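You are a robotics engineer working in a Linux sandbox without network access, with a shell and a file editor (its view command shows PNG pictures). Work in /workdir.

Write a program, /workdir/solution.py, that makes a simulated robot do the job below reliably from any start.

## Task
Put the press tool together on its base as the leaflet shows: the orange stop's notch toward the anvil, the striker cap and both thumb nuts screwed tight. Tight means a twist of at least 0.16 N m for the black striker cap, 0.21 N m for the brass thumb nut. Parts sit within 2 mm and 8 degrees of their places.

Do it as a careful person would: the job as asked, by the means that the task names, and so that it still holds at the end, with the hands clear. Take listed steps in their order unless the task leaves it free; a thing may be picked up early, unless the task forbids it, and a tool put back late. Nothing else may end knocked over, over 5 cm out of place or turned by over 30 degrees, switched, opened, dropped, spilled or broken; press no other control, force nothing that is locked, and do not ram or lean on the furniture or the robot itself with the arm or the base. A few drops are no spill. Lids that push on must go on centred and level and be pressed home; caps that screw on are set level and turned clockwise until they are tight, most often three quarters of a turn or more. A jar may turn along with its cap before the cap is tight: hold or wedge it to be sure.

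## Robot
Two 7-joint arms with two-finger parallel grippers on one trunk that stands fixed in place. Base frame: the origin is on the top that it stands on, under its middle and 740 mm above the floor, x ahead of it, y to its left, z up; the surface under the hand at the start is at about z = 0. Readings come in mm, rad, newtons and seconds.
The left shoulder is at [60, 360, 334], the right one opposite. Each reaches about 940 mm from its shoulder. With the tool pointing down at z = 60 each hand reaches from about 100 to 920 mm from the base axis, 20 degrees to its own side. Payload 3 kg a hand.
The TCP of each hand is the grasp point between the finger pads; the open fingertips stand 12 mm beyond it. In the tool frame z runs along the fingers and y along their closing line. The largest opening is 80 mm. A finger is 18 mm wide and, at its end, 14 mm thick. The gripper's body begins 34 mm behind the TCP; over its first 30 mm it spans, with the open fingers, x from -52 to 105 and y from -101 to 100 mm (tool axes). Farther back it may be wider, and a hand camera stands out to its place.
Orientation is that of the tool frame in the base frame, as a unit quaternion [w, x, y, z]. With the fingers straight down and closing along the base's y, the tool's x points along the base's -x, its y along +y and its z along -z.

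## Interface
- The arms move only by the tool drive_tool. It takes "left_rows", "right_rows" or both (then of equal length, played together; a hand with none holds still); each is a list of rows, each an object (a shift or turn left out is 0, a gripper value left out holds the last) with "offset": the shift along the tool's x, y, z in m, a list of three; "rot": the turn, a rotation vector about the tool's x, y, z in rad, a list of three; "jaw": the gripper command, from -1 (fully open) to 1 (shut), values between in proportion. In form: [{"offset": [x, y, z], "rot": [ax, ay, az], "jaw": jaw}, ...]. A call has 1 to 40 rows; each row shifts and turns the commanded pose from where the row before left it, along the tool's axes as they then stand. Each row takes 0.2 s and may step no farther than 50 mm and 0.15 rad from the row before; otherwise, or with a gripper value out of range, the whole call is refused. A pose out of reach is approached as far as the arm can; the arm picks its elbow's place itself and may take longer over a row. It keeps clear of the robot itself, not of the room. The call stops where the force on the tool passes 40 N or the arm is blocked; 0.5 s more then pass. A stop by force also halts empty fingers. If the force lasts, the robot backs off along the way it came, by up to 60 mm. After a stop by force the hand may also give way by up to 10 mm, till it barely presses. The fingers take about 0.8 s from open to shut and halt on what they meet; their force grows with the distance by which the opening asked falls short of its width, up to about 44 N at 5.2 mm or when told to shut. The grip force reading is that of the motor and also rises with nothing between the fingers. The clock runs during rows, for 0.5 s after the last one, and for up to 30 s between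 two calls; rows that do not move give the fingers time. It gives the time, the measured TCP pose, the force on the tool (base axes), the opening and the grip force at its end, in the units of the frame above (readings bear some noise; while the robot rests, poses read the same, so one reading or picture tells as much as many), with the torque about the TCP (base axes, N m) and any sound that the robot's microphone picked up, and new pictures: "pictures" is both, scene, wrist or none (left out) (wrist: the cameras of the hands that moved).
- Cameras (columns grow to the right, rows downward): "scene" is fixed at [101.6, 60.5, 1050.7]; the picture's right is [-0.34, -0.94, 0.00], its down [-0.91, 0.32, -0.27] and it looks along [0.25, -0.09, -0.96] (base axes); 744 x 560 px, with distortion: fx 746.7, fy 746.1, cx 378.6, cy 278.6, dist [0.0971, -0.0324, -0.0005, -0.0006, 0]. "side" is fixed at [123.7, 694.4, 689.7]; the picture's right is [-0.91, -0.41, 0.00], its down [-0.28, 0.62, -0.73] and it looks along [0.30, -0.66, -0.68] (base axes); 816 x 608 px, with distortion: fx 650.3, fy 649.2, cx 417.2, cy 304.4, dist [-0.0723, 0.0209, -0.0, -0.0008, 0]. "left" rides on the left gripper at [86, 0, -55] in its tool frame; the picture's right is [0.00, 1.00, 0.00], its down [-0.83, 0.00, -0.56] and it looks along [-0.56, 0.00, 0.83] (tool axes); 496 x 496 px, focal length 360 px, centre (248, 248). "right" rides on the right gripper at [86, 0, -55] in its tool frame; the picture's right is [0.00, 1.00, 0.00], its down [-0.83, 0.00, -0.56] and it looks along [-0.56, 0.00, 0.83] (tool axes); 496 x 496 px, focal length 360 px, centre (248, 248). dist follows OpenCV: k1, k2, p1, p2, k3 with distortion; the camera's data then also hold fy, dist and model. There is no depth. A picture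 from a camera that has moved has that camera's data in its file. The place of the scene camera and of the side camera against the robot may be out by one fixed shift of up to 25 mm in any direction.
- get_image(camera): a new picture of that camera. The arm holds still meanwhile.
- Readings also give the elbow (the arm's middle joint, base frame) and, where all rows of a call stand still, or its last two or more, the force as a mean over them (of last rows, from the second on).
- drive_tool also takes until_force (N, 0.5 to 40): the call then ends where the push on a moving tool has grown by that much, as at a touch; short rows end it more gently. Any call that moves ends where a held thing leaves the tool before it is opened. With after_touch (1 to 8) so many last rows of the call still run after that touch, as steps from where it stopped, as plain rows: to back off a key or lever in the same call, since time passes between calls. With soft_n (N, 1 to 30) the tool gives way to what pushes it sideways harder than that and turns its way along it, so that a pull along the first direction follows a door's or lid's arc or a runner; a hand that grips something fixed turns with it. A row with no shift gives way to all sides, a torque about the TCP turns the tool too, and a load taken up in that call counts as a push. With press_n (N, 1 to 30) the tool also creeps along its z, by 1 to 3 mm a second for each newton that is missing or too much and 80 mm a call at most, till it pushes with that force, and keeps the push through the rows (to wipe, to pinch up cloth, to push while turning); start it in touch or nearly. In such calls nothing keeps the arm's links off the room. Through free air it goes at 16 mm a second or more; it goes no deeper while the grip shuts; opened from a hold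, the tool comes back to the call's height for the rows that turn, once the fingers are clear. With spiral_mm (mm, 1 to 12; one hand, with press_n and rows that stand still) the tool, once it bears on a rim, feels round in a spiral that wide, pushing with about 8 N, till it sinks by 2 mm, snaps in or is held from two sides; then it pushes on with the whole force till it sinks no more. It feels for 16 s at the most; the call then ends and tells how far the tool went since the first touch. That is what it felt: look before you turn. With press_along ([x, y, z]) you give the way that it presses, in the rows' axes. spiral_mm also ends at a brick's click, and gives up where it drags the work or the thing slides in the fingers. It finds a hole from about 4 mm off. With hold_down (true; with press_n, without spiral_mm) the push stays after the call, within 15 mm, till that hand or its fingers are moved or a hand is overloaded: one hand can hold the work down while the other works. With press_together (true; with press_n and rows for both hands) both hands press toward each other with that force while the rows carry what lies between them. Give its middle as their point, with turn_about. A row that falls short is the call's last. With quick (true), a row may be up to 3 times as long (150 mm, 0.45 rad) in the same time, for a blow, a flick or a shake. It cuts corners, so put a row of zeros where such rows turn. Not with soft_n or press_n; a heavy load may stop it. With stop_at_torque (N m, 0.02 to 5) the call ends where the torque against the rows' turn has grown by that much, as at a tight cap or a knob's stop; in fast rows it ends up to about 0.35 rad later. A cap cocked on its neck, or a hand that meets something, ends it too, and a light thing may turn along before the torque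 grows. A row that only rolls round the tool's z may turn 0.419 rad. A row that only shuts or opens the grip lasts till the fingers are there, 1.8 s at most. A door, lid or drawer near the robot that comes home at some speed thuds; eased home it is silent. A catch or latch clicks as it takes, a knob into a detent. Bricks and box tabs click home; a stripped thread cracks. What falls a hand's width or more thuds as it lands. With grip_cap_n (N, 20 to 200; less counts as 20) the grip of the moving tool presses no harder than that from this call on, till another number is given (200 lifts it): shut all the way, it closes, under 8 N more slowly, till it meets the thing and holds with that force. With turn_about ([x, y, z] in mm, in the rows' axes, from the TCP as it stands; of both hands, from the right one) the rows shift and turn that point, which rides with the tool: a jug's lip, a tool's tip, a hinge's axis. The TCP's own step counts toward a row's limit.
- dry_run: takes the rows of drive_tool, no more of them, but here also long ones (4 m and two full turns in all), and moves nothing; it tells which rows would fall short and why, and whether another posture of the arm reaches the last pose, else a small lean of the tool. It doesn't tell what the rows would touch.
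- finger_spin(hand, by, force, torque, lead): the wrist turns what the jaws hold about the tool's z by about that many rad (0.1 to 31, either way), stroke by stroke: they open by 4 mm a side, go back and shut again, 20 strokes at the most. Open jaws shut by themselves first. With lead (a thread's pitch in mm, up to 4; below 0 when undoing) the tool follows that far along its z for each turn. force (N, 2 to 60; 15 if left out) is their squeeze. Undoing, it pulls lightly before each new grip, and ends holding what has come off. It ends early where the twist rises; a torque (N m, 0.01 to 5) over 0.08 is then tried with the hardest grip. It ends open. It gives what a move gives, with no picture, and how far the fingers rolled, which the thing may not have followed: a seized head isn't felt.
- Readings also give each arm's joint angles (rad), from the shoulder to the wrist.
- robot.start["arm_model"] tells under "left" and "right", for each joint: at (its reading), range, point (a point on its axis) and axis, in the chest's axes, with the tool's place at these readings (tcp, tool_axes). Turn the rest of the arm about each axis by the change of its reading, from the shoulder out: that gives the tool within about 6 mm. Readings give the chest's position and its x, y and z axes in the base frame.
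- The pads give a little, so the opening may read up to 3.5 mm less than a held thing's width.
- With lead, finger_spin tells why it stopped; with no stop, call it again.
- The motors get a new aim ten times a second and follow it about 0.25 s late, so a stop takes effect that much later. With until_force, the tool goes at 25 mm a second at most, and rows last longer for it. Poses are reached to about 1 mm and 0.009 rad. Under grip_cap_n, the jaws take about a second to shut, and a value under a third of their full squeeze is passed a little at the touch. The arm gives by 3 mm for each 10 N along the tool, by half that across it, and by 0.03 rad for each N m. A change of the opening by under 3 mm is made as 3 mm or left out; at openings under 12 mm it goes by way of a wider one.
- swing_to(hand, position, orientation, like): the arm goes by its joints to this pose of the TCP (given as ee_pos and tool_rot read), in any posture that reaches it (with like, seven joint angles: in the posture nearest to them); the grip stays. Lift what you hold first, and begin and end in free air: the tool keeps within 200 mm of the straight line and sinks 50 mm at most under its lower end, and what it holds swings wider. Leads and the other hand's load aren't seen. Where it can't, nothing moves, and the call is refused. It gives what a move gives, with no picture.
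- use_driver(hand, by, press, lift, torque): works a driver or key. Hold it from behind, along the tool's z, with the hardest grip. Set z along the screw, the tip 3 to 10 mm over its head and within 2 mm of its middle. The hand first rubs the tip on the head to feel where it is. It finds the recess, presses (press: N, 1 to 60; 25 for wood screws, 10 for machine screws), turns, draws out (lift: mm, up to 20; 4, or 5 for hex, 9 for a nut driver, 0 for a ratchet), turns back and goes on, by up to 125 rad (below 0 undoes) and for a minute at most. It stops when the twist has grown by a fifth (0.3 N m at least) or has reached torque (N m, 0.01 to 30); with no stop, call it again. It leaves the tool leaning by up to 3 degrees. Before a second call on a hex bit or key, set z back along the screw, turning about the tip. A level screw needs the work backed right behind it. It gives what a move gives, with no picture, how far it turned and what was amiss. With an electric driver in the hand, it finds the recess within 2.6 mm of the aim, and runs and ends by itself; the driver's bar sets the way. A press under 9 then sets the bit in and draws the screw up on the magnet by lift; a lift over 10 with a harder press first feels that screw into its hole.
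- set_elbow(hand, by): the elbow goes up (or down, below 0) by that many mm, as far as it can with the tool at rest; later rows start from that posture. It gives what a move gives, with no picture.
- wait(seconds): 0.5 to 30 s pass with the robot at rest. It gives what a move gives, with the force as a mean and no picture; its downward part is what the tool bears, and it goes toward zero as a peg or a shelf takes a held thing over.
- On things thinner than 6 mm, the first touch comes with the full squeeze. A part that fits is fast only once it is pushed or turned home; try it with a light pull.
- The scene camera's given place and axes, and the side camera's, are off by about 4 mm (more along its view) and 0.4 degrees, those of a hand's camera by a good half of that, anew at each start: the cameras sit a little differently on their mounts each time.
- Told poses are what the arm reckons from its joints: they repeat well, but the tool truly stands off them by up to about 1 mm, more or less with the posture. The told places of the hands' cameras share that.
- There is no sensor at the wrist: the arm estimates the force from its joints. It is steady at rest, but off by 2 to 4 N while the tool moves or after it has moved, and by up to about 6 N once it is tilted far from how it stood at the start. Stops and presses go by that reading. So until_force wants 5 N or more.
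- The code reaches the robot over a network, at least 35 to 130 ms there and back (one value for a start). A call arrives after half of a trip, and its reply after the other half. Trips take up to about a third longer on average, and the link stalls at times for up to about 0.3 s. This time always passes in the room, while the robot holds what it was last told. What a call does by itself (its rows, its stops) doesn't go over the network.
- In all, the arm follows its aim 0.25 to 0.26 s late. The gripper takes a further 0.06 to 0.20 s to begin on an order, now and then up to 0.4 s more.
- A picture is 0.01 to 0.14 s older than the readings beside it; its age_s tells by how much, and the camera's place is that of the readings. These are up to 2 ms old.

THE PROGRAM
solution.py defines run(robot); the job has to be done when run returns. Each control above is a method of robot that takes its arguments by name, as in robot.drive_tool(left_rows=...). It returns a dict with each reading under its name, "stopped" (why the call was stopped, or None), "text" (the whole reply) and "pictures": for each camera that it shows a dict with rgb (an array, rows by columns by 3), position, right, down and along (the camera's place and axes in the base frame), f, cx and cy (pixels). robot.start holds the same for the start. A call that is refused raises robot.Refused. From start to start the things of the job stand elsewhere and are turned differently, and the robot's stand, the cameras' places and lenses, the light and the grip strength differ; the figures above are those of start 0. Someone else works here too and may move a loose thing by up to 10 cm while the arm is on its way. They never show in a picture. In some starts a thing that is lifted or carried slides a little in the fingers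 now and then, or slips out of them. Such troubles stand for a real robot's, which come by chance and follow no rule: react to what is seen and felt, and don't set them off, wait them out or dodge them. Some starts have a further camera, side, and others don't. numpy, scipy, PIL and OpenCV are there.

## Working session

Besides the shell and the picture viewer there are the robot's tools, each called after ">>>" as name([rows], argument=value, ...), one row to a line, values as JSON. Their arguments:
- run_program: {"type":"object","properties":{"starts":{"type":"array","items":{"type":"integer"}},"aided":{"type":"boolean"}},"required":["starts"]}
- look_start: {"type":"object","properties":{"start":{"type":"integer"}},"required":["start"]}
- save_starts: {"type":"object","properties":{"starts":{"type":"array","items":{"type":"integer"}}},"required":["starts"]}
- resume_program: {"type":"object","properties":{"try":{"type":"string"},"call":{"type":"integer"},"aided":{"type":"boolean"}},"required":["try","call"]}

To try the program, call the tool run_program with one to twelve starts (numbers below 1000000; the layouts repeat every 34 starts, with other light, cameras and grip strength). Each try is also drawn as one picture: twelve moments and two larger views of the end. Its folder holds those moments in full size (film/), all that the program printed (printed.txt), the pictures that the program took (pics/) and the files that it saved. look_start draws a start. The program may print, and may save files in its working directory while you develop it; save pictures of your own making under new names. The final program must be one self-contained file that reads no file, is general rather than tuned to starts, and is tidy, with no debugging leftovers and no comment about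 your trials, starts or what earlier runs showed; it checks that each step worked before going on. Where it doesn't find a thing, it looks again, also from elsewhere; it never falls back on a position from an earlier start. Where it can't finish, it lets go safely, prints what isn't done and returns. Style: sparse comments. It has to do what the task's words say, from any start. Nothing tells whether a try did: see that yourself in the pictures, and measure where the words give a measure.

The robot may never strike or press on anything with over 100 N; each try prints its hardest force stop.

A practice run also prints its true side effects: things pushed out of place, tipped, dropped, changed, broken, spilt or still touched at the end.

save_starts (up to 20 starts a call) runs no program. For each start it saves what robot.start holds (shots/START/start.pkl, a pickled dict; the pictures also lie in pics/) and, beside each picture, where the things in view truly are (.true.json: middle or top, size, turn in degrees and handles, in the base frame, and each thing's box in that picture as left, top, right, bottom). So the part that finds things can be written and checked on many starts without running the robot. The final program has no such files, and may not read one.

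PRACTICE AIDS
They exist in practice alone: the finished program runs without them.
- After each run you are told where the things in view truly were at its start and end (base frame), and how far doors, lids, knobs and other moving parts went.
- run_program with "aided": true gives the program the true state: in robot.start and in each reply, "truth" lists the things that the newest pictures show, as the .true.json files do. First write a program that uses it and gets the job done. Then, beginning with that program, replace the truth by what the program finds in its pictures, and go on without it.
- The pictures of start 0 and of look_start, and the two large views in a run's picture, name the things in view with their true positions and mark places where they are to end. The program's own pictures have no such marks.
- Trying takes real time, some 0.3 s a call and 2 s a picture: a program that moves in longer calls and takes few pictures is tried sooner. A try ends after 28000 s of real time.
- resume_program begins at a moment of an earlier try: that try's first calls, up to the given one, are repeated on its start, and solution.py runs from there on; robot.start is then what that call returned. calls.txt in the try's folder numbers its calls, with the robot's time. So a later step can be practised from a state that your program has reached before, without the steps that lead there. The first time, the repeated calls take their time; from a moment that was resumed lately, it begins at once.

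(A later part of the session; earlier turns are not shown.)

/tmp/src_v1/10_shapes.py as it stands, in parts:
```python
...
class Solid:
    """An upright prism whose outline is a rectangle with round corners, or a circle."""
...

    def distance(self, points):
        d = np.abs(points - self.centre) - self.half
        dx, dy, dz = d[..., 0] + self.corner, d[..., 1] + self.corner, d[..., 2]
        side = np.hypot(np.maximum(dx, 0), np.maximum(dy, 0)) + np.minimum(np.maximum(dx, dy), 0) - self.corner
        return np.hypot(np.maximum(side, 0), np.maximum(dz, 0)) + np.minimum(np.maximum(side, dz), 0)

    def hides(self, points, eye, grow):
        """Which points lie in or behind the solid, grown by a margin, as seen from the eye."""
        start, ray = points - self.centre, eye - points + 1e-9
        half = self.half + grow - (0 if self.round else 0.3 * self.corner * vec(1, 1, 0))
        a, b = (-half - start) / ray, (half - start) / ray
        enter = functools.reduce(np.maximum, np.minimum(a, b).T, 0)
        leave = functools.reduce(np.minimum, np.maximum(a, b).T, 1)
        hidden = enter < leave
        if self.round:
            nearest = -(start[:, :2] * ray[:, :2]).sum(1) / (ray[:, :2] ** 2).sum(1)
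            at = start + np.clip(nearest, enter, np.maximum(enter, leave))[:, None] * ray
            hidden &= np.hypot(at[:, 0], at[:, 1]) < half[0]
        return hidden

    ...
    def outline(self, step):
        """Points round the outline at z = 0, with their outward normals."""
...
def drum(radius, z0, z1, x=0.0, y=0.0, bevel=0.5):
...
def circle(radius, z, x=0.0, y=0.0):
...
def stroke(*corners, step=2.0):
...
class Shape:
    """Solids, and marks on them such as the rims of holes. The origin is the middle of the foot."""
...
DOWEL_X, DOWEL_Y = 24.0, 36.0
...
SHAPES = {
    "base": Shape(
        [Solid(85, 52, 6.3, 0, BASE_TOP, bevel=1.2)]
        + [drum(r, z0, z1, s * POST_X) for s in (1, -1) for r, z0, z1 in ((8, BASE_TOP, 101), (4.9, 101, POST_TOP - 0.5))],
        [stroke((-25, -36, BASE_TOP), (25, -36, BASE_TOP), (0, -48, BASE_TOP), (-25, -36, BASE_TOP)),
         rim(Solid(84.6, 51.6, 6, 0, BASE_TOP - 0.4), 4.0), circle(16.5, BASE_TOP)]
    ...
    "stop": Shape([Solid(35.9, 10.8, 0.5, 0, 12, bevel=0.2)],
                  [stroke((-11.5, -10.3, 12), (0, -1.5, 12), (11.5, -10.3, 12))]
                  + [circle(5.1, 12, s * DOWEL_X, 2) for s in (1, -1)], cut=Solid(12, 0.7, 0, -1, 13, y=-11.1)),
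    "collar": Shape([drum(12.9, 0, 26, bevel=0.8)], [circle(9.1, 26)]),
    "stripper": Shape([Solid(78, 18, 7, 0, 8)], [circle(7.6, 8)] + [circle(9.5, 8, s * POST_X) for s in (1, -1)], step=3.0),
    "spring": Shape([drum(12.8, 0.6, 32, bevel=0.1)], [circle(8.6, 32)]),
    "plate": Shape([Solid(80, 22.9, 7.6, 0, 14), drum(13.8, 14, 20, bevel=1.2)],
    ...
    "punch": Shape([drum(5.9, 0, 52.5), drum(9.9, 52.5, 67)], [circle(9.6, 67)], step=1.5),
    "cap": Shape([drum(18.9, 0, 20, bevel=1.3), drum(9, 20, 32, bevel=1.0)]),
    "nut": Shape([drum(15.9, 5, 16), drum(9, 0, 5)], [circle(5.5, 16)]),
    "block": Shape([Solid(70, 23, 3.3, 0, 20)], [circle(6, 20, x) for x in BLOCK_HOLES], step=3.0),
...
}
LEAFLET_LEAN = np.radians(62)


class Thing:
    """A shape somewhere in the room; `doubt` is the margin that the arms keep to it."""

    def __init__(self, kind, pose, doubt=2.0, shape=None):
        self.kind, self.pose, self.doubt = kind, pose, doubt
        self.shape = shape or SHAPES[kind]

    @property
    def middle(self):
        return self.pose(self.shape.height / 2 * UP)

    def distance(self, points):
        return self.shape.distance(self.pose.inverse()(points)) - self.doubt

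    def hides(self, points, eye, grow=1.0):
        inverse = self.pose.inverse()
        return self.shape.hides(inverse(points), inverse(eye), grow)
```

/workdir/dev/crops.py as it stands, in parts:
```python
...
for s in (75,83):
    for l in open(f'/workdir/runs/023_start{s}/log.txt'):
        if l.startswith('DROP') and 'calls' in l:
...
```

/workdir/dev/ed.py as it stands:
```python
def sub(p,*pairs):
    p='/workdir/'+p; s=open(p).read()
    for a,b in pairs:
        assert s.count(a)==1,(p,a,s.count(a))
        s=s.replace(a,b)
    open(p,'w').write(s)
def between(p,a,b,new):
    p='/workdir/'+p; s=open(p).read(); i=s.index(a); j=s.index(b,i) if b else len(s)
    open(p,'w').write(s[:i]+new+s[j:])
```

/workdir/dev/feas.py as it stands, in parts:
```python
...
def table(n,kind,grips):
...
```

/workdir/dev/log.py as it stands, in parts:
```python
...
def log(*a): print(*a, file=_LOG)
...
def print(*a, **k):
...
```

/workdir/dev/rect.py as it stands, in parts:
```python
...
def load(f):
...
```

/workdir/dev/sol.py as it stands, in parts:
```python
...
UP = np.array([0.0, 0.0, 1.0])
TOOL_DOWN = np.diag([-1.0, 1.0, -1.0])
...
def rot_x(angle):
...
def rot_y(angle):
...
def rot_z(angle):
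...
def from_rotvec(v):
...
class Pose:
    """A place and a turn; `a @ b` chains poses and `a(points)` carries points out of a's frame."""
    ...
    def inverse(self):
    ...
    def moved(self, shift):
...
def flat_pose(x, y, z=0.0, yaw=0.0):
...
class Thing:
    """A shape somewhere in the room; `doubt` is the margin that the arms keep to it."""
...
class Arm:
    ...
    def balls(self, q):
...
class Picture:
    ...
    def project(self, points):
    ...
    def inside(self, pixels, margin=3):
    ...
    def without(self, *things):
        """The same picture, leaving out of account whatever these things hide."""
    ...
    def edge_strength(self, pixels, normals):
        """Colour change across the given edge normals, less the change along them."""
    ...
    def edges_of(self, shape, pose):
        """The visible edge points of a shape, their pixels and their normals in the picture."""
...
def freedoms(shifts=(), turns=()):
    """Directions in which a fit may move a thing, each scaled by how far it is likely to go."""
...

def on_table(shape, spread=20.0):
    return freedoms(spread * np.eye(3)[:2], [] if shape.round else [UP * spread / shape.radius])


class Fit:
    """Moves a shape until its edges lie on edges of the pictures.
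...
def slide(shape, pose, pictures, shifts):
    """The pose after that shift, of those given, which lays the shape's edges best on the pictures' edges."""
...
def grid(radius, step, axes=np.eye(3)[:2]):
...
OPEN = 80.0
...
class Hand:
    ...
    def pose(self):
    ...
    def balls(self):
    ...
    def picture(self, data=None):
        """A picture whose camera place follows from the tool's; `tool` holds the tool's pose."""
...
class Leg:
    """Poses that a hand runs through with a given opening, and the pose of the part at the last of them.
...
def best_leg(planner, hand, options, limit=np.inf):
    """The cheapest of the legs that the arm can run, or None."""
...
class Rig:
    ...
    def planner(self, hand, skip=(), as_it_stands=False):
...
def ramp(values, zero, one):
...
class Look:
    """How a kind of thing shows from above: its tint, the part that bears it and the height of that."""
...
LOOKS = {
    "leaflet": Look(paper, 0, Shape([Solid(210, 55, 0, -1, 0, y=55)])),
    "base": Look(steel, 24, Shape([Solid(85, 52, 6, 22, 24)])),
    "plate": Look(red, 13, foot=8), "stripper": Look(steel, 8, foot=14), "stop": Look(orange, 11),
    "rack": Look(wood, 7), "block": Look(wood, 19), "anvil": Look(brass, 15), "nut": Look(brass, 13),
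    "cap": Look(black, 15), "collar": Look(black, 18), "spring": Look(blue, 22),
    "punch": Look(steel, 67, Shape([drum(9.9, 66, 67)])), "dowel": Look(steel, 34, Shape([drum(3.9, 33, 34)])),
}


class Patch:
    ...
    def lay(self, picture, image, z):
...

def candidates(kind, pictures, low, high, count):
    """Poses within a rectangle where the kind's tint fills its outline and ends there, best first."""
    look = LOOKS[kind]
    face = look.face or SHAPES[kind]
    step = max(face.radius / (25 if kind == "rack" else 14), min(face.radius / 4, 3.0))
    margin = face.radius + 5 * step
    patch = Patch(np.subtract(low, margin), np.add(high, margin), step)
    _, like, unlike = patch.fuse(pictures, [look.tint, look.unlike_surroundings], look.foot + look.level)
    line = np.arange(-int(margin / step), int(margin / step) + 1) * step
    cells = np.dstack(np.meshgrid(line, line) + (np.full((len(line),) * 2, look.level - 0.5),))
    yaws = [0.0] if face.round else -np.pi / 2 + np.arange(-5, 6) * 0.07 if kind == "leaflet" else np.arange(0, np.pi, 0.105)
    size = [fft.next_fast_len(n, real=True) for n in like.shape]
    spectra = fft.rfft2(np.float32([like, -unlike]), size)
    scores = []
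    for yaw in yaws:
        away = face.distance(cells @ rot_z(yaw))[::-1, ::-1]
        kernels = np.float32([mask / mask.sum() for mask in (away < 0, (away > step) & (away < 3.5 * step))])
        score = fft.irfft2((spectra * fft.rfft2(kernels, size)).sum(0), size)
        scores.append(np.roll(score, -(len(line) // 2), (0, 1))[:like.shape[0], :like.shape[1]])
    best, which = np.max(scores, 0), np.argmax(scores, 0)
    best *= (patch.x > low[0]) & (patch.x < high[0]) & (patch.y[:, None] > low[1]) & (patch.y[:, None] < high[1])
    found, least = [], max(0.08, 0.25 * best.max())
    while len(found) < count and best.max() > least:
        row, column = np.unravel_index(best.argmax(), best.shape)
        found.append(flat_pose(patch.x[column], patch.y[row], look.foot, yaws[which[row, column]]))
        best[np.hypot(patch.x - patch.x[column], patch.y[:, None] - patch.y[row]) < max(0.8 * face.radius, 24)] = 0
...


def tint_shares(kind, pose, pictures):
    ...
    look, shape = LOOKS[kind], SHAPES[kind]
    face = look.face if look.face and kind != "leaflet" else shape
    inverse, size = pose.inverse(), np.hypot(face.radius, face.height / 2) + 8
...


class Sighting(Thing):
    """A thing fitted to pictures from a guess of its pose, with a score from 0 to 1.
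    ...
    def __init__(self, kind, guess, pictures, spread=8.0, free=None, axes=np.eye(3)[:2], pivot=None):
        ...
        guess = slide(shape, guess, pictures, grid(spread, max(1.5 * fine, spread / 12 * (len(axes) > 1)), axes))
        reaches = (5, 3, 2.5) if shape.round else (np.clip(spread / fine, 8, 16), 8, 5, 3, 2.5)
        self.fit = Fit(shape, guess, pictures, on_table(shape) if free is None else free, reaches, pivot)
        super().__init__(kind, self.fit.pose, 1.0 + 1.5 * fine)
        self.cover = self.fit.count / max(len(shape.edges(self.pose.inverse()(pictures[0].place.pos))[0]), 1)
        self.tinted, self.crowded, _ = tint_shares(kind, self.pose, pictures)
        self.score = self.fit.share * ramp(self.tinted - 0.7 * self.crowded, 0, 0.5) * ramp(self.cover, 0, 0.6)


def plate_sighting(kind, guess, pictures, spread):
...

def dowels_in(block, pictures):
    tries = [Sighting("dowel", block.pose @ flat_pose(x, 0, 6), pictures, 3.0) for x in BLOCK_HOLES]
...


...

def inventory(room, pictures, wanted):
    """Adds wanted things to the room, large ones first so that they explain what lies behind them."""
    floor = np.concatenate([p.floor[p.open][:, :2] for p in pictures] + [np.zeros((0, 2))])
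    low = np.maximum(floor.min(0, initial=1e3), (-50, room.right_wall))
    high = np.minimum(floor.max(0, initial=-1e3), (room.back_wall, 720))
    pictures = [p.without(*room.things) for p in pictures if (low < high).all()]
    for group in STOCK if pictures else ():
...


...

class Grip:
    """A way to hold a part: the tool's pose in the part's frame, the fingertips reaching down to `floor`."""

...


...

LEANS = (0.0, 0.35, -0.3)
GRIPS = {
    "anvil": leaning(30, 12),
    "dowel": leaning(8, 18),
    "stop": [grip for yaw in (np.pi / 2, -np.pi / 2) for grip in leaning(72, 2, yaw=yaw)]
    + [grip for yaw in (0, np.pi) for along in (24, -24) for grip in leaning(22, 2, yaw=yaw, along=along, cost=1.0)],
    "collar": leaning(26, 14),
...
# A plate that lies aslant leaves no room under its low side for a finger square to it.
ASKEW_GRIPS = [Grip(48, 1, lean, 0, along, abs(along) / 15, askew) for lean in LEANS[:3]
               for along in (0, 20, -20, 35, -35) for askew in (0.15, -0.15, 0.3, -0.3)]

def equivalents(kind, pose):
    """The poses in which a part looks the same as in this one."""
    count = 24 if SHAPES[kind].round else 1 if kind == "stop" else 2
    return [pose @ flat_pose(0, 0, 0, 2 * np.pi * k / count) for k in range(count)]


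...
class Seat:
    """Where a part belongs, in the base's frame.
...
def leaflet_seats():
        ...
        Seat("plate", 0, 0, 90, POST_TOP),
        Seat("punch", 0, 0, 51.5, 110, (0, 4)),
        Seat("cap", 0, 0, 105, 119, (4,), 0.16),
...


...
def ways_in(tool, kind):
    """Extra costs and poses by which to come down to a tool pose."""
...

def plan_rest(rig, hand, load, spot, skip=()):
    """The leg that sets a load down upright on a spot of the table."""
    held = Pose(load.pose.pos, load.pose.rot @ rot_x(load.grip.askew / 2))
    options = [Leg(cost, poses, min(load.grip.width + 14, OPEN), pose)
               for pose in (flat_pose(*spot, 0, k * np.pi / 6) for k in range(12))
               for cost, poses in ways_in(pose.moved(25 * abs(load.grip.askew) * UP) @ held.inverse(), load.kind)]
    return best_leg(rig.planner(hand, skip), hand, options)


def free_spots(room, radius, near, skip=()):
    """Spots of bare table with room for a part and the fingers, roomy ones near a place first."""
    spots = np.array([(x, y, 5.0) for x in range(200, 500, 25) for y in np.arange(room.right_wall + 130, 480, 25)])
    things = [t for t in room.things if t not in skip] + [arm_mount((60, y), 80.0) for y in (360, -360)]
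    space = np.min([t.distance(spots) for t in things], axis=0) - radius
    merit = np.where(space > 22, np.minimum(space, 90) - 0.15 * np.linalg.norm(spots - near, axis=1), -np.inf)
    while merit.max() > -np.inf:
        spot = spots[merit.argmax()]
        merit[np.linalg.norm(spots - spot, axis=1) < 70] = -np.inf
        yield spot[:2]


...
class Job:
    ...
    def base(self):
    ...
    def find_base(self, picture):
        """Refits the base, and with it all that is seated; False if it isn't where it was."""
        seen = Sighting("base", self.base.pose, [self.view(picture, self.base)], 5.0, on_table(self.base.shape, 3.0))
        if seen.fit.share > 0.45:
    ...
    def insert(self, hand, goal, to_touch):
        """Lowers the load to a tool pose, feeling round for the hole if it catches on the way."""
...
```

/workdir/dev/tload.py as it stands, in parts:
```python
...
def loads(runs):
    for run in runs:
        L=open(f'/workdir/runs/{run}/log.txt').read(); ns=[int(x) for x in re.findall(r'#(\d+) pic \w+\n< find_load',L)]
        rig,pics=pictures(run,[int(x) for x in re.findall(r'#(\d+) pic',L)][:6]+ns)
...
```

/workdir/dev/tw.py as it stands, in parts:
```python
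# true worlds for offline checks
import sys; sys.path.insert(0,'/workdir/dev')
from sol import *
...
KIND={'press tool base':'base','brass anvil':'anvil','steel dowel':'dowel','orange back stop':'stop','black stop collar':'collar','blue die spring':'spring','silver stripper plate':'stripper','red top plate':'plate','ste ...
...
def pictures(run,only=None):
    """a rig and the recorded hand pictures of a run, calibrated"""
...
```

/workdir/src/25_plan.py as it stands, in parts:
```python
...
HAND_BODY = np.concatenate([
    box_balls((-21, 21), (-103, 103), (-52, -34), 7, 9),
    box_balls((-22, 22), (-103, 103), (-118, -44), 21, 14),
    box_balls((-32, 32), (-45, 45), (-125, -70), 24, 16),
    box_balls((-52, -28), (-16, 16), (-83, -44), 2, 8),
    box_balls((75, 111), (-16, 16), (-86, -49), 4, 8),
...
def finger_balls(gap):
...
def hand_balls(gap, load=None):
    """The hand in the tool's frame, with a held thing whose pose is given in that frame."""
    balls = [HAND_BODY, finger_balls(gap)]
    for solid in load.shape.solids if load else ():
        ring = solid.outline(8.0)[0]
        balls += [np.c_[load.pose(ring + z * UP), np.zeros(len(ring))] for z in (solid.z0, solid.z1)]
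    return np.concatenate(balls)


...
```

```bash
cd /workdir; cp -r src /tmp/src_before_lies; cat dev/tw.py | head -60; cat > /tmp/e.py <<'E'
import sys; sys.path.insert(0,'/workdir/dev')
from ed import *
sub('src/10_shapes.py',
('''    def hides(self, points, eye, grow):
        hidden = np.zeros(len(points), bool)
''','''    @functools.cached_property
    def corners(self):
        return np.concatenate([s.outline(8.0)[0] + z * UP for s in self.solids for z in (s.z0, s.z1)])

    def hides(self, points, eye, grow):
        hidden = np.zeros(len(points), bool)
'''),
('''                  [stroke((-11.5, -10.3, 12), (0, -1.5, 12), (11.5, -10.3, 12))]
                  + [circle(5.1, 12, s * DOWEL_X, 2) for s in (1, -1)], cut=Solid(12, 0.7, 0, -1, 13, y=-11.1)),
    "collar": Shape([drum(12.9, 0, 26, bevel=0.8)], [circle(9.1, 26)]),''',
'''                  [stroke((-11.5, -10.3, z), (0, -1.5, z), (11.5, -10.3, z)) for z in (0, 12)]
                  + [circle(5.1, z, s * DOWEL_X, 2) for s in (1, -1) for z in (0, 12)], cut=Solid(12, 0.7, 0, -1, 13, y=-11.1)),
    "collar": Shape([drum(12.9, 0, 26, bevel=0.8)], [circle(9.1, z) for z in (0, 26)]),'''),
('[circle(8.6, 32)]','[circle(8.6, z) for z in (0.6, 32)]'),
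('drum(9, 20, 32, bevel=1.0)]),','drum(9, 20, 32, bevel=1.0)], [circle(14.3, 0)]),'),
('[circle(5.5, 16)]','[circle(5.5, z) for z in (0, 16)]'),
('''LEAFLET_LEAN = np.radians(62)
''','''LEAFLET_LEAN = np.radians(62)

# The ways in which a part may lie: upright first, then as it may be left after slipping from the fingers.
ON_SIDE, ON_HEAD = rot_y(np.pi / 2), rot_y(np.pi)
FALLS = {"dowel": [ON_SIDE], "collar": [ON_SIDE], "spring": [ON_SIDE], "stop": [rot_x(np.pi / 2), rot_x(-np.pi / 2)],
         "anvil": [ON_SIDE, ON_HEAD], "nut": [ON_SIDE, ON_HEAD], "cap": [ON_SIDE, ON_HEAD],
         "punch": [rot_y(np.pi / 2 - 0.076), ON_HEAD]}
LIES = {kind: [np.eye(3)] + FALLS.get(kind, []) for kind in SHAPES}


def resting(kind, rot):
    """The pose in which a part, turned so, touches the table with its middle over the origin."""
    shape = SHAPES[kind]
    return Pose(np.r_[-shape.height / 2 * rot[:2, 2], -(shape.corners @ rot[2]).min()], rot)
'''),
('''    def distance(self, points):
        return self.shape.distance(self.pose.inverse()(points)) - self.doubt
''','''    @property
    def lie(self):
        return int(np.argmax([rot[2] @ self.pose.rot[2] for rot in LIES[self.kind]]))

    @property
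    def slant(self):
        """How far it is tilted out of its lie."""
        return np.arccos(min(LIES[self.kind][self.lie][2] @ self.pose.rot[2], 1))

    def distance(self, points):
        return self.shape.distance(self.pose.inverse()(points)) - self.doubt
'''))
sub('src/25_plan.py',
('''    balls = [HAND_BODY, finger_balls(gap)]
    for solid in load.shape.solids if load else ():
        ring = solid.outline(8.0)[0]
        balls += [np.c_[load.pose(ring + z * UP), np.zeros(len(ring))] for z in (solid.z0, solid.z1)]
    return np.concatenate(balls)
''','''    held = [np.c_[load.pose(load.shape.corners), np.zeros(len(load.shape.corners))]] if load else []
    return np.concatenate([HAND_BODY, finger_balls(gap)] + held)
'''))
E
python3 /tmp/e.py; python3 --version
```

```text
# true worlds for offline checks
import sys; sys.path.insert(0,'/workdir/dev')
from sol import *
from truth import things
import pickle
np.set_printoptions(precision=2,suppress=True,linewidth=200)
KIND={'press tool base':'base','brass anvil':'anvil','steel dowel':'dowel','orange back stop':'stop','black stop collar':'collar','blue die spring':'spring','silver stripper plate':'stripper','red top plate':'plate','steel punch':'punch','black striker cap':'cap','brass thumb nut':'nut','wooden pin block':'block','wooden plate rest':'rack','press tool leaflet':'leaflet'}
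def true_things(T):
    out=[]
    for t in T:
        k=KIND.get(t['name'])
        if not k: continue
        x,y,z=t['centre'];a=np.radians(t['yaw'])
        if k=='leaflet': P=flat_pose(x,y,0,a)@Pose((0,-96.5,0),rot_x(LEAFLET_LEAN))
        else: P=flat_pose(x,y,z-t['size'][2]/2,a)
        out.append(Thing(k,P,10 if k=='leaflet' else 1))
    return out
def start(s): return pickle.load(open(f'/workdir/shots/{s}/start.pkl','rb'))
WALL={0:-540,1:-540,2:-1040,3:-540,4:-590,5:-540,6:-640,7:-540,8:-540,9:-540,10:-540,11:-1040,12:-640,13:-640,14:-940,15:-1040,16:-740,17:-640,18:-540,19:-740,20:-540,21:-740,22:-540,23:-540,24:-640,25:-740,26:-540,27:-590,28:-540,29:-740,30:-840,31:-640,32:-640,33:-640}
LEAF={2:(610,-380),3:(610,20),8:(610,0),11:(630,-410),14:(610,-350),15:(640,-460),18:(620,0),26:(610,20),32:(610,0)}
def true_room(s):
    r=Room(); r.right_wall=WALL[s]+5; r.back_wall=690 if s in(4,13,27,28) else 740
    T=things(s)
    if s in LEAF: T.append({'name':'press tool leaflet','centre':[*LEAF[s],133],'yaw':-90})
    r.things=true_things(T); return r
import glob, os
class FakeRobot:
    class Refused(Exception): pass
    def __init__(s,start): s.start=start
_S0=None
def rec(path):
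    global _S0
    _S0=_S0 or start(0)
    c,p,reading,truth=pickle.load(open(path,'rb')); p['rgb']=cv2.imdecode(p['rgb'],1)
    reading=dict(reading,arm_model=_S0['arm_model'])
    return c,p,reading,truth
def draw(pic,things,others=(),scale=1,col=(0,255,255),im=None):
    if im is None: im=cv2.resize(np.ascontiguousarray(pic.rgb[:,:,::-1]),None,fx=scale,fy=scale,interpolation=cv2.INTER_CUBIC)
    for t in things:
        blockers=pic.blockers; pic.blockers=[b for b in blockers if b is not t]
        _,px,n=pic.edges_of(t.shape,t.pose,[o for o in others if o is not t]); pic.blockers=blockers
        for u in (px+.5)*scale-.5: im[int(round(u[1])),int(round(u[0]))]=col
    return im
def pictures(run,only=None):
    """a rig and the recorded hand pictures of a run, calibrated"""
    if not run.startswith('/'): run='/workdir/runs/'+run
    out=[]; rig=None
    for f in sorted(glob.glob(run+'/rec/*.pkl')):
        if rig and only is not None and int(os.path.basename(f)[:4]) not in only: continue
        c,p,reading,truth=rec(f)
        if c not in('left','right'): continue
        if rig is None:
            rig=Rig(FakeRobot(dict(reading,left_finger_gap=80,right_finger_gap=80)))
            for h in rig.hands:
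                h.calibrate(dict(p,rgb=cv2.imread(f'{run}/pics/000_{h.name}.png')[:,:,::-1]))
            if only is not None and int(os.path.basename(f)[:4]) not in only: continue
        rig.reading=reading; h=rig.hands[c=='right']
        pic=h.picture(p); pic.rgb=p['rgb']; pic.truth=true_things(truth or []); pic.raw=truth; pic.name=run[-10:]+'/'+os.path.basename(f)[:-4]; pic.gap=h.gap; pic.grip=reading[c+'_grip_force']; pic.hand=h
        out.append(pic)
    return rig,out
Python 3.13.15
```

```bash
cd /workdir; cat > /tmp/e.py <<'E'
import sys; sys.path.insert(0,'/workdir/dev')
from ed import *
sub('src/30_picture.py',
('''def on_table(shape, spread=20.0):
    return freedoms(spread * np.eye(3)[:2], [] if shape.round else [UP * spread / shape.radius])
''','''def shows_yaw(shape, pose):
    return not shape.round or abs(pose.rot[2, 2]) < 0.7


def on_table(shape, pose, spread=20.0):
    return freedoms(spread * np.eye(3)[:2], [UP * spread / max(shape.radius, shape.height / 2)] * int(shows_yaw(shape, pose)))
'''))
sub('src/70_job.py',('on_table(self.base.shape, 3.0)','on_table(self.base.shape, self.base.pose, 3.0)'))
sub('src/50_find.py',
('''    "punch": Look(steel, 67, Shape([drum(9.9, 66, 67)])), "dowel": Look(steel, 34, Shape([drum(3.9, 33, 34)])),
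}
''','''    "punch": Look(steel, 67, Shape([drum(9.9, 66, 67)])), "dowel": Look(steel, 34, Shape([drum(3.9, 33, 34)])),
}
FALLEN_LOOKS = {"punch": Look(steel, 9, Shape([Solid(33, 7, 2, 0, 9)])), "dowel": Look(steel, 4, Shape([Solid(17, 4, 2, 0, 4)]))}
'''),
('''def candidates(kind, pictures, low, high, count):
    """Poses within a rectangle where the kind's tint fills its outline and ends there, best first."""
    look = LOOKS[kind]
''','''def candidates(kind, pictures, low, high, count, look=None):
    """Poses within a rectangle where the kind's tint fills its outline and ends there, best first."""
    look = look or LOOKS[kind]
'''),
('step = max(face.radius / (25 if kind == "rack" else 14), min(face.radius / 4, 3.0))','step = max(face.radius / (25 if kind == "rack" else 14), min(face.solids[0].half[1] / 4, 3.0))'),
('face = look.face if look.face and kind != "leaflet" else shape','face = look.face if look.face and pose.tilt < 0.7 else shape'),
('''        reaches = (5, 3, 2.5) if shape.round else (np.clip(spread / fine, 8, 16), 8, 5, 3, 2.5)
        self.fit = Fit(shape, guess, pictures, on_table(shape) if free is None else free, reaches, pivot)
''','''        reaches = (np.clip(spread / fine, 8, 16), 8) * int(shows_yaw(shape, guess)) + (5, 3, 2.5)
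        self.fit = Fit(shape, guess, pictures, on_table(shape, guess) if free is None else free, reaches, pivot)
'''),
('''def dowels_in(block, pictures):''','''def any_way_up(kind, point, picture, things):
    """Fits of a part seen toward a point: the best for each lie on each level top along that line of sight."""
    shape, eye = SHAPES[kind], picture.place.pos
    sight = (point - eye) / (point - eye)[2]
    tries = []
    for rest in (resting(kind, rot) for rot in LIES[kind]):
        def spot(floor):
            return (eye + sight * (floor + rest(shape.height / 2 * UP)[2] - eye[2])) * (1, 1, 0) + floor * UP

        tops = [(t, t.pose(s.centre + s.half * UP)[2]) for t in things for s in t.shape.solids[:1]]
        for floor in [0.0] + [z for t, z in tops if t.kind != "clutter" and t.distance(spot(z)) < 2 - t.doubt]:
            turns = np.arange(24 if shows_yaw(shape, rest) else 1) * np.pi / 12
            guesses = [slide(shape, flat_pose(*spot(floor), yaw) @ rest, [picture], grid(9, 1.3)) for yaw in turns]
            guesses.sort(key=lambda pose: -np.tanh(picture.edge_strength(*picture.edges_of(shape, pose)[1:]) / 0.04).sum())
            tries += sorted((Sighting(kind, pose, [picture], 2.0) for pose in guesses[:6]), key=lambda t: -t.merit)[:3]
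    return tries


def fallen_sightings(kind, picture, low, high, things):
    """Fits of a part wherever a picture shows its tint within a rectangle, best first."""
    looks = [LOOKS[kind]] + [FALLEN_LOOKS[kind]] * (kind in FALLEN_LOOKS) if kind in FALLEN_LOOKS else [LOOKS[kind]]
    alike = picture.without(*(t for t in things if t.kind in LOOKS and LOOKS[t.kind].tint is looks[0].tint))
    points = [pose(look.level * UP) for look in looks for pose in candidates(kind, [alike], low, high, 2, look)]
    tries = [seen for point in points for near in [[t for t in things if t.distance(point) < 200]]
             for seen in any_way_up(kind, point, picture.without(*near), near)]
    return sorted(tries, key=lambda t: -t.merit)


def dowels_in(block, pictures):'''),
('''        self.score = self.fit.share * ramp(self.tinted - 0.7 * self.crowded, 0, 0.5) * ramp(self.cover, 0, 0.6)
''','''        self.score = self.fit.share * ramp(self.tinted - 0.7 * self.crowded, 0, 0.5) * ramp(self.cover, 0, 0.6)
        self.merit = self.score * (self.fit.share * self.fit.count) ** 0.5
'''))
E
python3 /tmp/e.py; python3 dev/build.py; cat > dev/tfall.py <<'E'
import sys,time,ast; sys.path.insert(0,'/workdir/dev')
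from tw import *
import sol
cv2.setNumThreads(1)
s=int(sys.argv[1]); run=f'023_start{s}'; part=int(sys.argv[2]); nparts=int(sys.argv[3])
drops=[l for l in open(f'/workdir/runs/{run}/log.txt') if l.startswith('DROP') and 'calls' in l]
have=sorted(int(os.path.basename(f)[:4]) for f in glob.glob(f'/workdir/runs/{run}/rec/*'))
def show(x,t): return f"[L{x.lie} e{np.linalg.norm(x.middle-t['centre']):.0f} y{np.degrees(np.arctan2(x.pose.rot[1,2],x.pose.rot[0,2]) if x.lie and x.shape.round else x.pose.yaw):.0f} s{x.score:.2f} m{x.merit:.1f} t{x.tinted:.2f}]"
for l in drops[part::nparts]:
    t=ast.literal_eval(l[l.index('{'):l.rindex('}')+1]); a,b=map(int,l.split('calls')[1].split()); kind=KIND[t['name']]
    if kind in('plate','stripper'): continue
    ns=[n for n in have if a<=n<=b]; rig,pics=pictures(run,ns); c=np.array(t['centre'])
    st=pickle.load(open(glob.glob(f'/workdir/runs/{run}/rec/{ns[0]:04d}_*')[0],'rb'))[2]['state']['things']
    things=[Thing(k,Pose(p,r),3.) for k,p,r in st if k in SHAPES and k!='leaflet']
    things=[x for x in things if x.kind not in GRIPS or x.pose.tilt>.02 or any(KIND.get(o['name'])==x.kind and np.linalg.norm(x.middle-o['centre'])<12 for p in pics for o in p.raw) or not any(p.inside(p.project(x.middle)) for p in pics)]
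    t0=time.time(); far=fallen_sightings(kind,pics[0],c[:2]-130,c[:2]+130,things); t1=time.time()
    out=f"{s} #{ns[0]} {kind} tilt {t['tilt']} yaw {t['yaw']} far {' '.join(show(x,t) for x in far[:1])} {t1-t0:.1f}s"
    near=pics[1:3]; tries=[x for p in near for x in fallen_sightings(kind,p,c[:2]-35,c[:2]+35,things)[:8]]
    views=[p.without(*things) for p in near]
    joint=sorted((Sighting(kind,x.pose,views,3.0) for x in tries),key=lambda x:-x.merit)
    alt=[x for x in joint if x.lie!=joint[0].lie or x.pose.rot[:,2]@joint[0].pose.rot[:,2]<.8]
    print(out,'| joint',*[show(x,t) for x in joint[:1]+alt[:1]],'%.1fs'%(time.time()-t1),flush=True)
E
nproc; export OMP_NUM_THREADS=1; (for s in 75 83; do for k in 0 1; do python3 dev/tfall.py $s $k 2 > /tmp/tf_${s}_$k.txt 2>&1 & done; done; wait); cat /tmp/tf_*.txt | sort -k3,3
```

```text
2
75 #421 anvil tilt 90 yaw -28.0 far [L1 e2 y61 s0.71 m6.0 t0.89] 0.8s | joint [L1 e1 y64 s0.66 m6.9 t0.89] [L1 e1 y-117 s0.61 m6.2 t0.89] 2.7s
75 #185 cap tilt 0 yaw 116.0 far [L0 e2 y0 s0.78 m7.2 t0.85] 1.6s | joint [L0 e1 y0 s0.71 m8.7 t0.90] [L1 e4 y-26 s0.38 m3.9 t0.81] 5.4s
75 #473 cap tilt 180 yaw 137.0 far [L2 e2 y0 s0.66 m5.9 t0.92] 1.6s | joint [L2 e1 y0 s0.68 m8.6 t0.91] [L1 e3 y63 s0.39 m3.8 t0.93] 3.2s
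83 #668 cap tilt 0 yaw 166.0 far [L0 e1 y0 s0.91 m9.0 t0.87] 1.1s | joint [L0 e1 y0 s0.77 m9.8 t0.93] [L1 e4 y6 s0.33 m3.0 t0.84] 2.0s
75 #211 collar tilt 0 yaw 37.0 far [L0 e1 y0 s0.94 m8.1 t0.86] 3.1s | joint [L0 e1 y0 s0.65 m6.7 t0.94] [L1 e2 y-127 s0.45 m4.2 t0.86] 7.6s
75 #498 collar tilt 0 yaw 165.0 far [L0 e0 y0 s0.81 m6.7 t0.82] 2.6s | joint [L0 e1 y0 s0.84 m9.9 t0.93] [L1 e2 y-113 s0.48 m4.6 t0.83] 6.3s
75 #594 collar tilt 90 yaw 10.0 far [L1 e1 y-80 s0.78 m6.5 t0.90] 0.6s | joint [L1 e1 y-81 s0.75 m9.2 t0.89] [L1 e1 y99 s0.75 m9.2 t0.89] 1.7s
83 #211 collar tilt 0 yaw 7.0 far [L0 e1 y0 s0.95 m8.4 t0.87] 3.2s | joint [L0 e0 y0 s0.71 m7.7 t0.93] [L1 e1 y-125 s0.50 m4.9 t0.85] 8.4s
83 #241 collar tilt 0 yaw 168.0 far [L0 e0 y0 s1.00 m8.9 t0.88] 1.9s | joint [L0 e1 y0 s0.92 m11.3 t0.96] [L1 e0 y25 s0.57 m5.9 t0.90] 10.3s
83 #551 collar tilt 0 yaw -78.0 far [L1 e167 y-1 s0.45 m3.3 t0.73] 1.3s | joint [L0 e1 y0 s0.78 m8.0 t0.95] [L1 e1 y-66 s0.62 m5.8 t0.93] 2.6s
83 #574 collar tilt 90 yaw -120.0 far [L1 e1 y151 s0.89 m8.0 t0.95] 3.2s | joint [L1 e2 y150 s0.79 m9.1 t0.94] [L1 e2 y-30 s0.79 m9.1 t0.94] 5.7s
83 #787 collar tilt 0 yaw -21.0 far [L0 e1 y0 s0.96 m8.6 t0.89] 0.9s | joint [L0 e1 y0 s0.76 m8.5 t0.94] [L1 e1 y175 s0.46 m4.3 t0.86] 3.5s
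75 #296 dowel tilt 90 yaw -42.0 far [L1 e2 y-133 s0.70 m5.4 t0.72] 5.9s | joint [L1 e1 y-133 s0.53 m5.0 t0.72] [L1 e1 y49 s0.49 m4.5 t0.68] 12.6s
75 #325 dowel tilt 90 yaw -3.0 far [L1 e4 y87 s0.50 m3.3 t0.64] 4.8s | joint [L1 e1 y-95 s0.52 m4.9 t0.72] [L1 e5 y87 s0.41 m4.2 t0.38] 12.1s
83 #402 dowel tilt 90 yaw -72.0 far [L1 e2 y12 s0.62 m4.6 t0.58] 4.6s | joint [L1 e2 y16 s0.59 m6.0 t0.48] [L1 e3 y-150 s0.53 m5.3 t0.48] 11.2s
83 #430 dowel tilt 90 yaw 84.0 far [L1 e149 y-89 s0.45 m2.7 t0.83] 6.4s | joint [L1 e1 y-4 s0.74 m8.3 t0.67] [L1 e1 y175 s0.69 m7.4 t0.68] 13.8s
75 #123 nut tilt 0 yaw 113.0 far [L0 e1 y0 s0.70 m5.1 t0.94] 3.4s | joint [L0 e1 y0 s0.69 m7.0 t0.95] [L2 e1 y0 s0.34 m2.9 t0.89] 7.0s
75 #157 nut tilt 0 yaw 19.0 far [L0 e2 y0 s0.78 m6.0 t0.95] 1.8s | joint [L0 e0 y0 s0.82 m9.1 t0.97] [L2 e0 y0 s0.39 m3.6 t0.90] 6.2s
75 #394 nut tilt 0 yaw 0.0 far [L0 e1 y0 s0.72 m5.2 t0.91] 1.6s | joint [L0 e0 y0 s0.74 m7.8 t0.95] [L2 e1 y0 s0.37 m3.2 t0.88] 5.4s
75 #445 nut tilt 0 yaw 15.0 far [L0 e3 y0 s0.91 m7.4 t0.91] 1.7s | joint [L0 e1 y0 s0.77 m7.6 t0.97] [L1 e8 y-163 s0.41 m3.3 t0.90] 7.0s
75 #557 nut tilt 0 yaw 15.0 far [L0 e3 y0 s0.76 m6.0 t0.91] 2.4s | joint [L0 e1 y0 s0.78 m8.4 t0.95] [L1 e8 y143 s0.34 m2.8 t0.84] 5.7s
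83 #139 nut tilt 0 yaw 38.0 far [L0 e1 y0 s0.86 m6.9 t0.98] 1.7s | joint [L0 e0 y0 s0.73 m7.6 t0.97] [L2 e3 y0 s0.42 m3.9 t0.89] 5.8s
83 #182 nut tilt 0 yaw 113.0 far [L0 e1 y0 s1.00 m8.6 t0.96] 3.5s | joint [L0 e1 y0 s0.86 m9.7 t0.99] [L1 e8 y-138 s0.40 m3.5 t0.94] 5.7s
83 #516 nut tilt 0 yaw 113.0 far [L1 e162 y-179 s0.51 m3.6 t0.91] 3.4s | joint 0.3s
83 #758 nut tilt 0 yaw 154.0 far [L0 e2 y0 s0.97 m8.3 t0.98] 1.5s | joint [L0 e1 y0 s0.80 m8.7 t0.98] [L2 e1 y0 s0.38 m3.3 t0.92] 5.5s
75 #351 punch tilt 0 yaw -178.0 far [L1 e148 y80 s0.43 m3.5 t0.90] 8.6s | joint [L1 e43 y83 s0.36 m3.8 t0.97] [L1 e42 y-103 s0.35 m3.7 t0.73] 13.5s
75 #529 punch tilt 86 yaw -137.0 far [L1 e134 y-38 s0.18 m1.2 t0.53] 1.3s | joint [L1 e2 y135 s0.48 m6.1 t0.48] [L1 e2 y-46 s0.28 m2.8 t0.49] 4.7s
83 #372 punch tilt 0 yaw 138.0 far [L0 e1 y0 s0.87 m9.3 t0.97] 7.0s | joint [L0 e1 y0 s0.78 m11.3 t0.99] [L2 e1 y0 s0.08 m0.9 t0.17] 13.9s
83 #599 punch tilt 86 yaw 95.0 far [L1 e2 y-168 s0.67 m7.1 t0.49] 2.6s | joint [L1 e1 y-171 s0.64 m9.2 t0.63] [L1 e2 y15 s0.36 m3.9 t0.55] 7.5s
75 #252 spring tilt 90 yaw -146.0 far [L1 e2 y-58 s0.66 m5.2 t0.99] 1.9s | joint [L1 e1 y-56 s0.64 m7.2 t0.96] [L1 e1 y124 s0.64 m7.2 t0.96] 7.0s
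75 #95 stop tilt 0 yaw 179.0 far [L0 e3 y179 s0.83 m8.9 t0.86] 9.2s | joint [L0 e1 y179 s0.45 m4.9 t0.87] [L2 e7 y-165 s0.33 m3.1 t0.75] 24.0s
83 #108 stop tilt 0 yaw 120.0 far [L0 e1 y120 s0.86 m9.5 t0.94] 6.4s | joint [L0 e1 y120 s0.64 m8.5 t0.90] [L2 e8 y-60 s0.43 m5.1 t0.90] 13.8s
83 #493 stop tilt 0 yaw -60.0 far [L0 e1 y-61 s0.89 m9.9 t0.88] 7.5s | joint [L0 e1 y-61 s0.72 m10.1 t0.90] [L2 e13 y-61 s0.35 m3.4 t0.80] 18.7s
83 #732 stop tilt 0 yaw -120.0 far [L0 e2 y-120 s0.87 m9.6 t0.87] 2.5s | joint [L0 e1 y-120 s0.89 m13.9 t0.95] [L1 e6 y60 s0.48 m6.1 t0.92] 7.1s
```

```bash
cd /workdir; grep -a -A12 "#351 " runs/023_start75/log.txt | grep pic; python3 dev/m.py 023_start75 4 0.7 351 $(grep -a -A9 "#351 " runs/023_start75/log.txt | grep pic | tail -3 | sed 's/ *#\([0-9]*\).*/\1/')
```

```text
  #351 pic left
  #353 pic left
  #357 pic right
  #359 pic right
> pick <stop [ 217. -155.    0.]> leg(right 2.2 gap 80.0) grip(72 0.0 askew 0.0) leg(right 2.1 gap 80.0)
```

View /workdir/view/a.png

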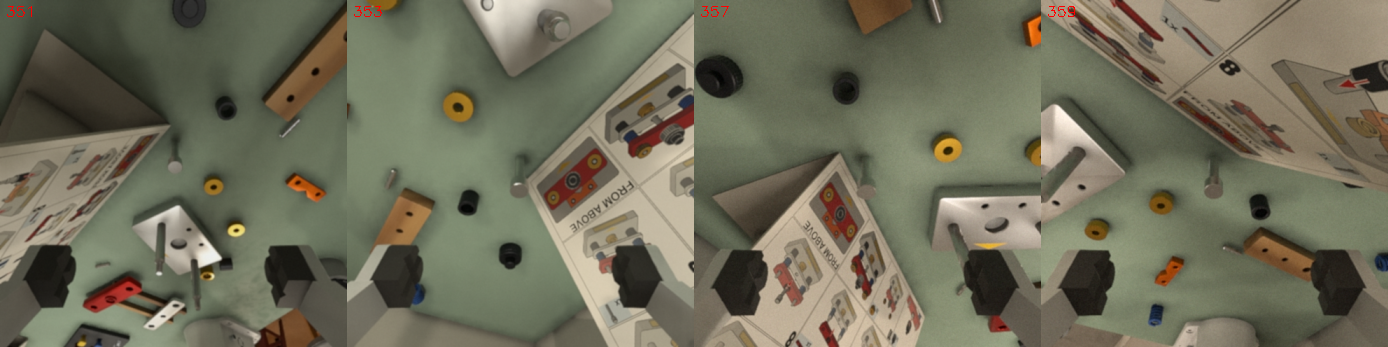

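```bash
cd /workdir; cat > /tmp/e.py <<'E'
import sys; sys.path.insert(0,'/workdir/dev')
from ed import *
sub('src/10_shapes.py',
('''"stop": [rot_x(np.pi / 2), rot_x(-np.pi / 2)],
         "anvil": [ON_SIDE, ON_HEAD], "nut": [ON_SIDE, ON_HEAD], "cap": [ON_SIDE, ON_HEAD],
         "punch": [rot_y(np.pi / 2 - 0.076), ON_HEAD]}''','''"punch": [rot_y(np.pi / 2 - 0.076), ON_HEAD],
         "anvil": [ON_SIDE, ON_HEAD], "nut": [ON_SIDE, ON_HEAD], "cap": [ON_SIDE, ON_HEAD],
         "stop": [ON_SIDE @ rot_z(np.pi / 2), ON_SIDE @ rot_z(-np.pi / 2)]}'''))
between('src/50_find.py','def any_way_up(','def dowels_in(','''def any_way_up(kind, point, picture, things):
    """Fits of a part seen toward a point: the best for each lie on each level top along that line of sight."""
    shape, eye = SHAPES[kind], picture.place.pos
    sight = (point - eye) / (point - eye)[2]
    tops = [(t, t.pose(t.shape.solids[0].z1 * UP)[2]) for t in things if t.kind in SLABS]
    tries = []
    for rest in (resting(kind, rot) for rot in LIES[kind]):
        under = eye - sight * (eye - rest(shape.height / 2 * UP))[2]
        spots = [under * (1, 1, 0) + z * sight for z in [0.0] + [z for _, z in tops]]
        for spot in spots[:1] + [spot for spot, (t, _) in zip(spots[1:], tops) if t.distance(spot) < 3 - t.doubt]:
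            yaws = np.arange(24 if shows_yaw(shape, rest) else 1) * np.pi / 12
            guesses = [slide(shape, flat_pose(*spot, yaw) @ rest, [picture], grid(9, 1.3)) for yaw in yaws]
            guesses.sort(key=lambda pose: -np.tanh(picture.edge_strength(*picture.edges_of(shape, pose)[1:]) / 0.04).sum())
            tries += sorted((Sighting(kind, pose, [picture], 2.0) for pose in guesses[:6]), key=lambda t: -t.merit)[:3]
    return tries


def fallen_sightings(kind, picture, low, high, things):
    """Fits of a part, lying in any way, wherever a picture shows its tint within a rectangle; best first."""
    looks = [table[kind] for table in (LOOKS, FALLEN_LOOKS) if kind in table]
    open_view = picture.without(*(t for t in things if t.kind not in SLABS or LOOKS[t.kind].tint is looks[0].tint))
    tries = []
    for look in looks:
        for pose in candidates(kind, [open_view], low, high, 2, look):
            near = [t for t in things if t.kind != "clutter" and t.distance(pose.pos) < 200]
            tries += any_way_up(kind, pose(look.level * UP), picture.without(*near), near)
    return sorted(tries, key=lambda t: -t.merit)


''')
sub('src/50_find.py',
('''FALLEN_LOOKS = {''','''SLABS = ("base", "plate", "stripper", "block", "rack")
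FALLEN_LOOKS = {'''),
('''def inventory(room, pictures, wanted):
    """Adds wanted things to the room, large ones first so that they explain what lies behind them."""
    floor = np.concatenate([p.floor[p.open][:, :2] for p in pictures] + [np.zeros((0, 2))])
    low = np.maximum(floor.min(0, initial=1e3), (-50, room.right_wall))
    high = np.minimum(floor.max(0, initial=-1e3), (room.back_wall, 720))
''','''def shown_area(room, pictures):
    """The corners of the rectangle of table that the pictures show."""
    floor = np.concatenate([p.floor[p.open][:, :2] for p in pictures] + [np.zeros((0, 2))])
    return (np.maximum(floor.min(0, initial=1e3), (-50, room.right_wall)),
            np.minimum(floor.max(0, initial=-1e3), (room.back_wall, 720)))


def inventory(room, pictures, wanted):
    """Adds wanted things to the room, large ones first so that they explain what lies behind them."""
    low, high = shown_area(room, pictures)
'''))
between('src/60_carry.py','class Grip:','LEANS = (0.0','''def over_table(tool, balls):
    return (tool(balls[:, :3])[:, 2] - balls[:, 3]).min()


class Grip:
    """A way to hold a part that rests in a given lie, the fingertips reaching down to `floor`.

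    `tool` is the tool's pose in the part's frame.
    """

    def __init__(self, width, floor, lean=0.0, yaw=0.0, along=0.0, cost=0.0, askew=0.0, lie=0, rest=Pose()):
        height = floor + 12 * np.cos(lean) + 9 * abs(np.sin(lean))
        back = 4.0 * (lean > 0.8 and not lie)
        tool = Pose(rot=rot_x(askew)) @ flat_pose(along, 0, height, yaw) @ Pose((back, 0, 0), TOOL_DOWN @ rot_y(lean))
        self.tool, self.fits = rest.inverse() @ tool, over_table(tool, HAND_BODY) > 2.5
        self.width, self.askew, self.lie = width, askew, lie
        self.cost = cost + (1.0 + 1.5 * abs(lean) if lean else 0) + 6 * abs(askew)


ALL_LEANS = (0.0, 0.35, -0.3, 0.6, -0.45, 0.85, -0.56, 0.95, -0.7, 1.1)


def leaning(width, floor, **how):
    """A grip at each lean that keeps the hand off the table."""
    return [grip for grip in (Grip(width, floor, lean, **how) for lean in ALL_LEANS) if grip.fits]


def righting(kind, lie, width, floor, along):
    """Grips for a fallen part: steep ones by which the hand can tip it up, then others that only move it."""
    grips = [Grip(width, floor, lean, yaw, along, 0.0 if steep else 6.0, lie=lie, rest=resting(kind, LIES[kind][lie]))
             for lean, yaw in itertools.product(ALL_LEANS, (0, np.pi)) for steep in [lean < -0.4 if yaw else lean > 0.8]
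             if steep or abs(lean) < 0.4]
    return [grip for grip in grips if grip.fits]


''')
sub('src/60_carry.py',
('''LEANS = (0.0, 0.35, -0.3)
''',''),
('for lean in LEANS[:3]','for lean in ALL_LEANS[:3]'),
('''

def equivalents(kind, pose):
    """The poses in which a part looks the same as in this one."""
''','''RIGHTING_GRIPS = {row[:2]: righting(*row) for row in (
    ("anvil", 1, 30, 5.5, 12), ("anvil", 2, 30, 5.5, 5), ("dowel", 1, 8, 0.3, 11.5), ("stop", 1, 72, 5.5, 11),
    ("stop", 2, 72, 5.5, 11), ("collar", 1, 25, 5.2, 9), ("spring", 1, 25, 5.2, 11), ("punch", 1, 20, 3, 31),
    ("punch", 2, 12, 42, 9), ("cap", 1, 37, 8, 3), ("cap", 2, 38, 12, 3), ("nut", 1, 31, 5.5, 9), ("nut", 2, 32, 2, 5))}


def grips_for(part):
    return RIGHTING_GRIPS[part.kind, part.lie] if part.lie else GRIPS[part.kind]


def equivalents(kind, pose):
    """The poses in which a part looks the same as in this one and a grip meets it the same way up."""
    if abs(pose.rot[2, 2]) < 0.7:
        end_for_end = Pose(SHAPES[kind].height * UP, rot_y(np.pi) if kind == "stop" else rot_x(np.pi))
        return [pose, pose @ end_for_end] if kind in ("dowel", "collar", "spring", "stop") else [pose]
'''),
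('Seat("punch", 0, 0, 51.5, 110, (0, 4)),','Seat("punch", 0, 0, 51.5, 110, (0, 4, 8, 12)),'))
between('src/60_carry.py','def plan_rest(','def free_spots(','''def plan_rest(rig, hand, load, spot, skip=()):
    """The leg that sets a load down on a spot of the table, upright or else no worse than it lay.

    A stubby part that has to be stood up may be let go a little tipped, as it rocks upright by itself.
    """
    grip, gap = load.grip, min(load.grip.width + 14, OPEN)
    held = Pose(load.pose.pos, load.pose.rot @ rot_x(grip.askew / 2))
    tips = (0, 0.1, -0.1, 0.2, -0.2, 0.3, -0.3) if grip.lie and load.kind not in ("dowel", "punch") else (0,)
    for lie, tip in itertools.product(LIES[load.kind][:grip.lie + 1], tips):
        tool = resting(load.kind, lie @ from_rotvec(tip * held.rot[1])).moved(25 * abs(grip.askew) * UP) @ held.inverse()
        if over_table(tool, HAND_BODY) > 2.4 and over_table(tool, finger_balls(gap)) > 0:
            options = [Leg(cost, poses, gap, place @ resting(load.kind, lie))
                       for place in (flat_pose(*spot, 0, k * np.pi / 6) for k in range(12))
                       for cost, poses in ways_in(place @ tool, load.kind)]
            return best_leg(rig.planner(hand, skip), hand, options)


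''')
E
python3 /tmp/e.py; python3 dev/build.py; cat > /tmp/t.py <<'E'
import sys; sys.path.insert(0,'/workdir/dev')
from sol import *
for (kind,lie),G in RIGHTING_GRIPS.items():
    out=[]
    for g in G:
        rest=resting(kind,LIES[kind][lie]); t=rest@g.tool; lean=np.arcsin(t.rot[2,0])
        held=g.tool.inverse(); r=None
        tips = (0, 0.1, -0.1, 0.2, -0.2, 0.3, -0.3) if kind not in ("dowel", "punch") else (0,)
        for (k,l),tip in itertools.product(enumerate(LIES[kind][:lie+1]),tips):
            tool=resting(kind,l@from_rotvec(tip*held.rot[1]))@held.inverse()
            if over_table(tool,HAND_BODY)>2.4 and over_table(tool,finger_balls(40))>0: r=(k,tip); break
        own=(SHAPES[kind].distance(g.tool(HAND_BODY[:,:3]))-HAND_BODY[:,3]).min()
        if g.cost<6 or own<3 or r is None: out.append(f'{lean:.2f}:{r} own{own:.0f}')
    print(kind,lie,len(G),*out)
E
python3 /tmp/t.py
```

```text
anvil 1 10 -0.45:(0, -0.1) own26 0.85:(0, 0.2) own29 -0.56:(0, 0) own27 0.95:(0, 0.1) own29
anvil 2 10 -0.45:(1, -0.2) own28 0.85:(1, 0.2) own25 -0.56:(1, -0.1) own27 0.95:(1, 0.1) own25
dowel 1 8 -0.45:(1, 0) own38 0.85:(1, 0) own35
stop 1 10 -0.45:(0, -0.2) own35 0.85:(0, 0.2) own37 -0.56:(0, -0.1) own36 0.95:(0, 0.1) own37
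stop 2 10 -0.45:(0, -0.2) own35 0.85:(0, 0.2) own37 -0.56:(0, -0.1) own36 0.95:(0, 0.1) own37
collar 1 10 -0.45:(0, -0.1) own27 0.85:(0, 0.2) own27 -0.56:(0, -0.1) own27 0.95:(0, 0.1) own27
spring 1 10 -0.45:(0, -0.1) own27 0.85:(0, 0.1) own27 -0.56:(0, 0) own27 0.95:(0, 0) own27
punch 1 8 -0.45:(0, 0) own31 0.85:(0, 0) own31
punch 2 12 -0.45:(2, 0) own26 0.85:(2, 0) own30 -0.56:(2, 0) own27 0.95:(2, 0) own30 -0.70:(2, 0) own28 1.10:(2, 0) own32
cap 1 10 -0.45:(0, -0.2) own20 0.85:(0, 0.2) own21 -0.56:(0, -0.1) own21 0.95:(0, 0.1) own20
cap 2 10 -0.45:(1, -0.1) own22 0.85:(1, 0.2) own19 -0.56:(1, -0.1) own21 0.95:(1, 0.1) own18
nut 1 10 -0.45:(0, -0.2) own24 0.85:(0, 0.2) own27 -0.56:(0, -0.1) own25 0.95:(0, 0.1) own28
nut 2 8 -0.45:(1, -0.2) own33 0.85:(1, 0.2) own30
```

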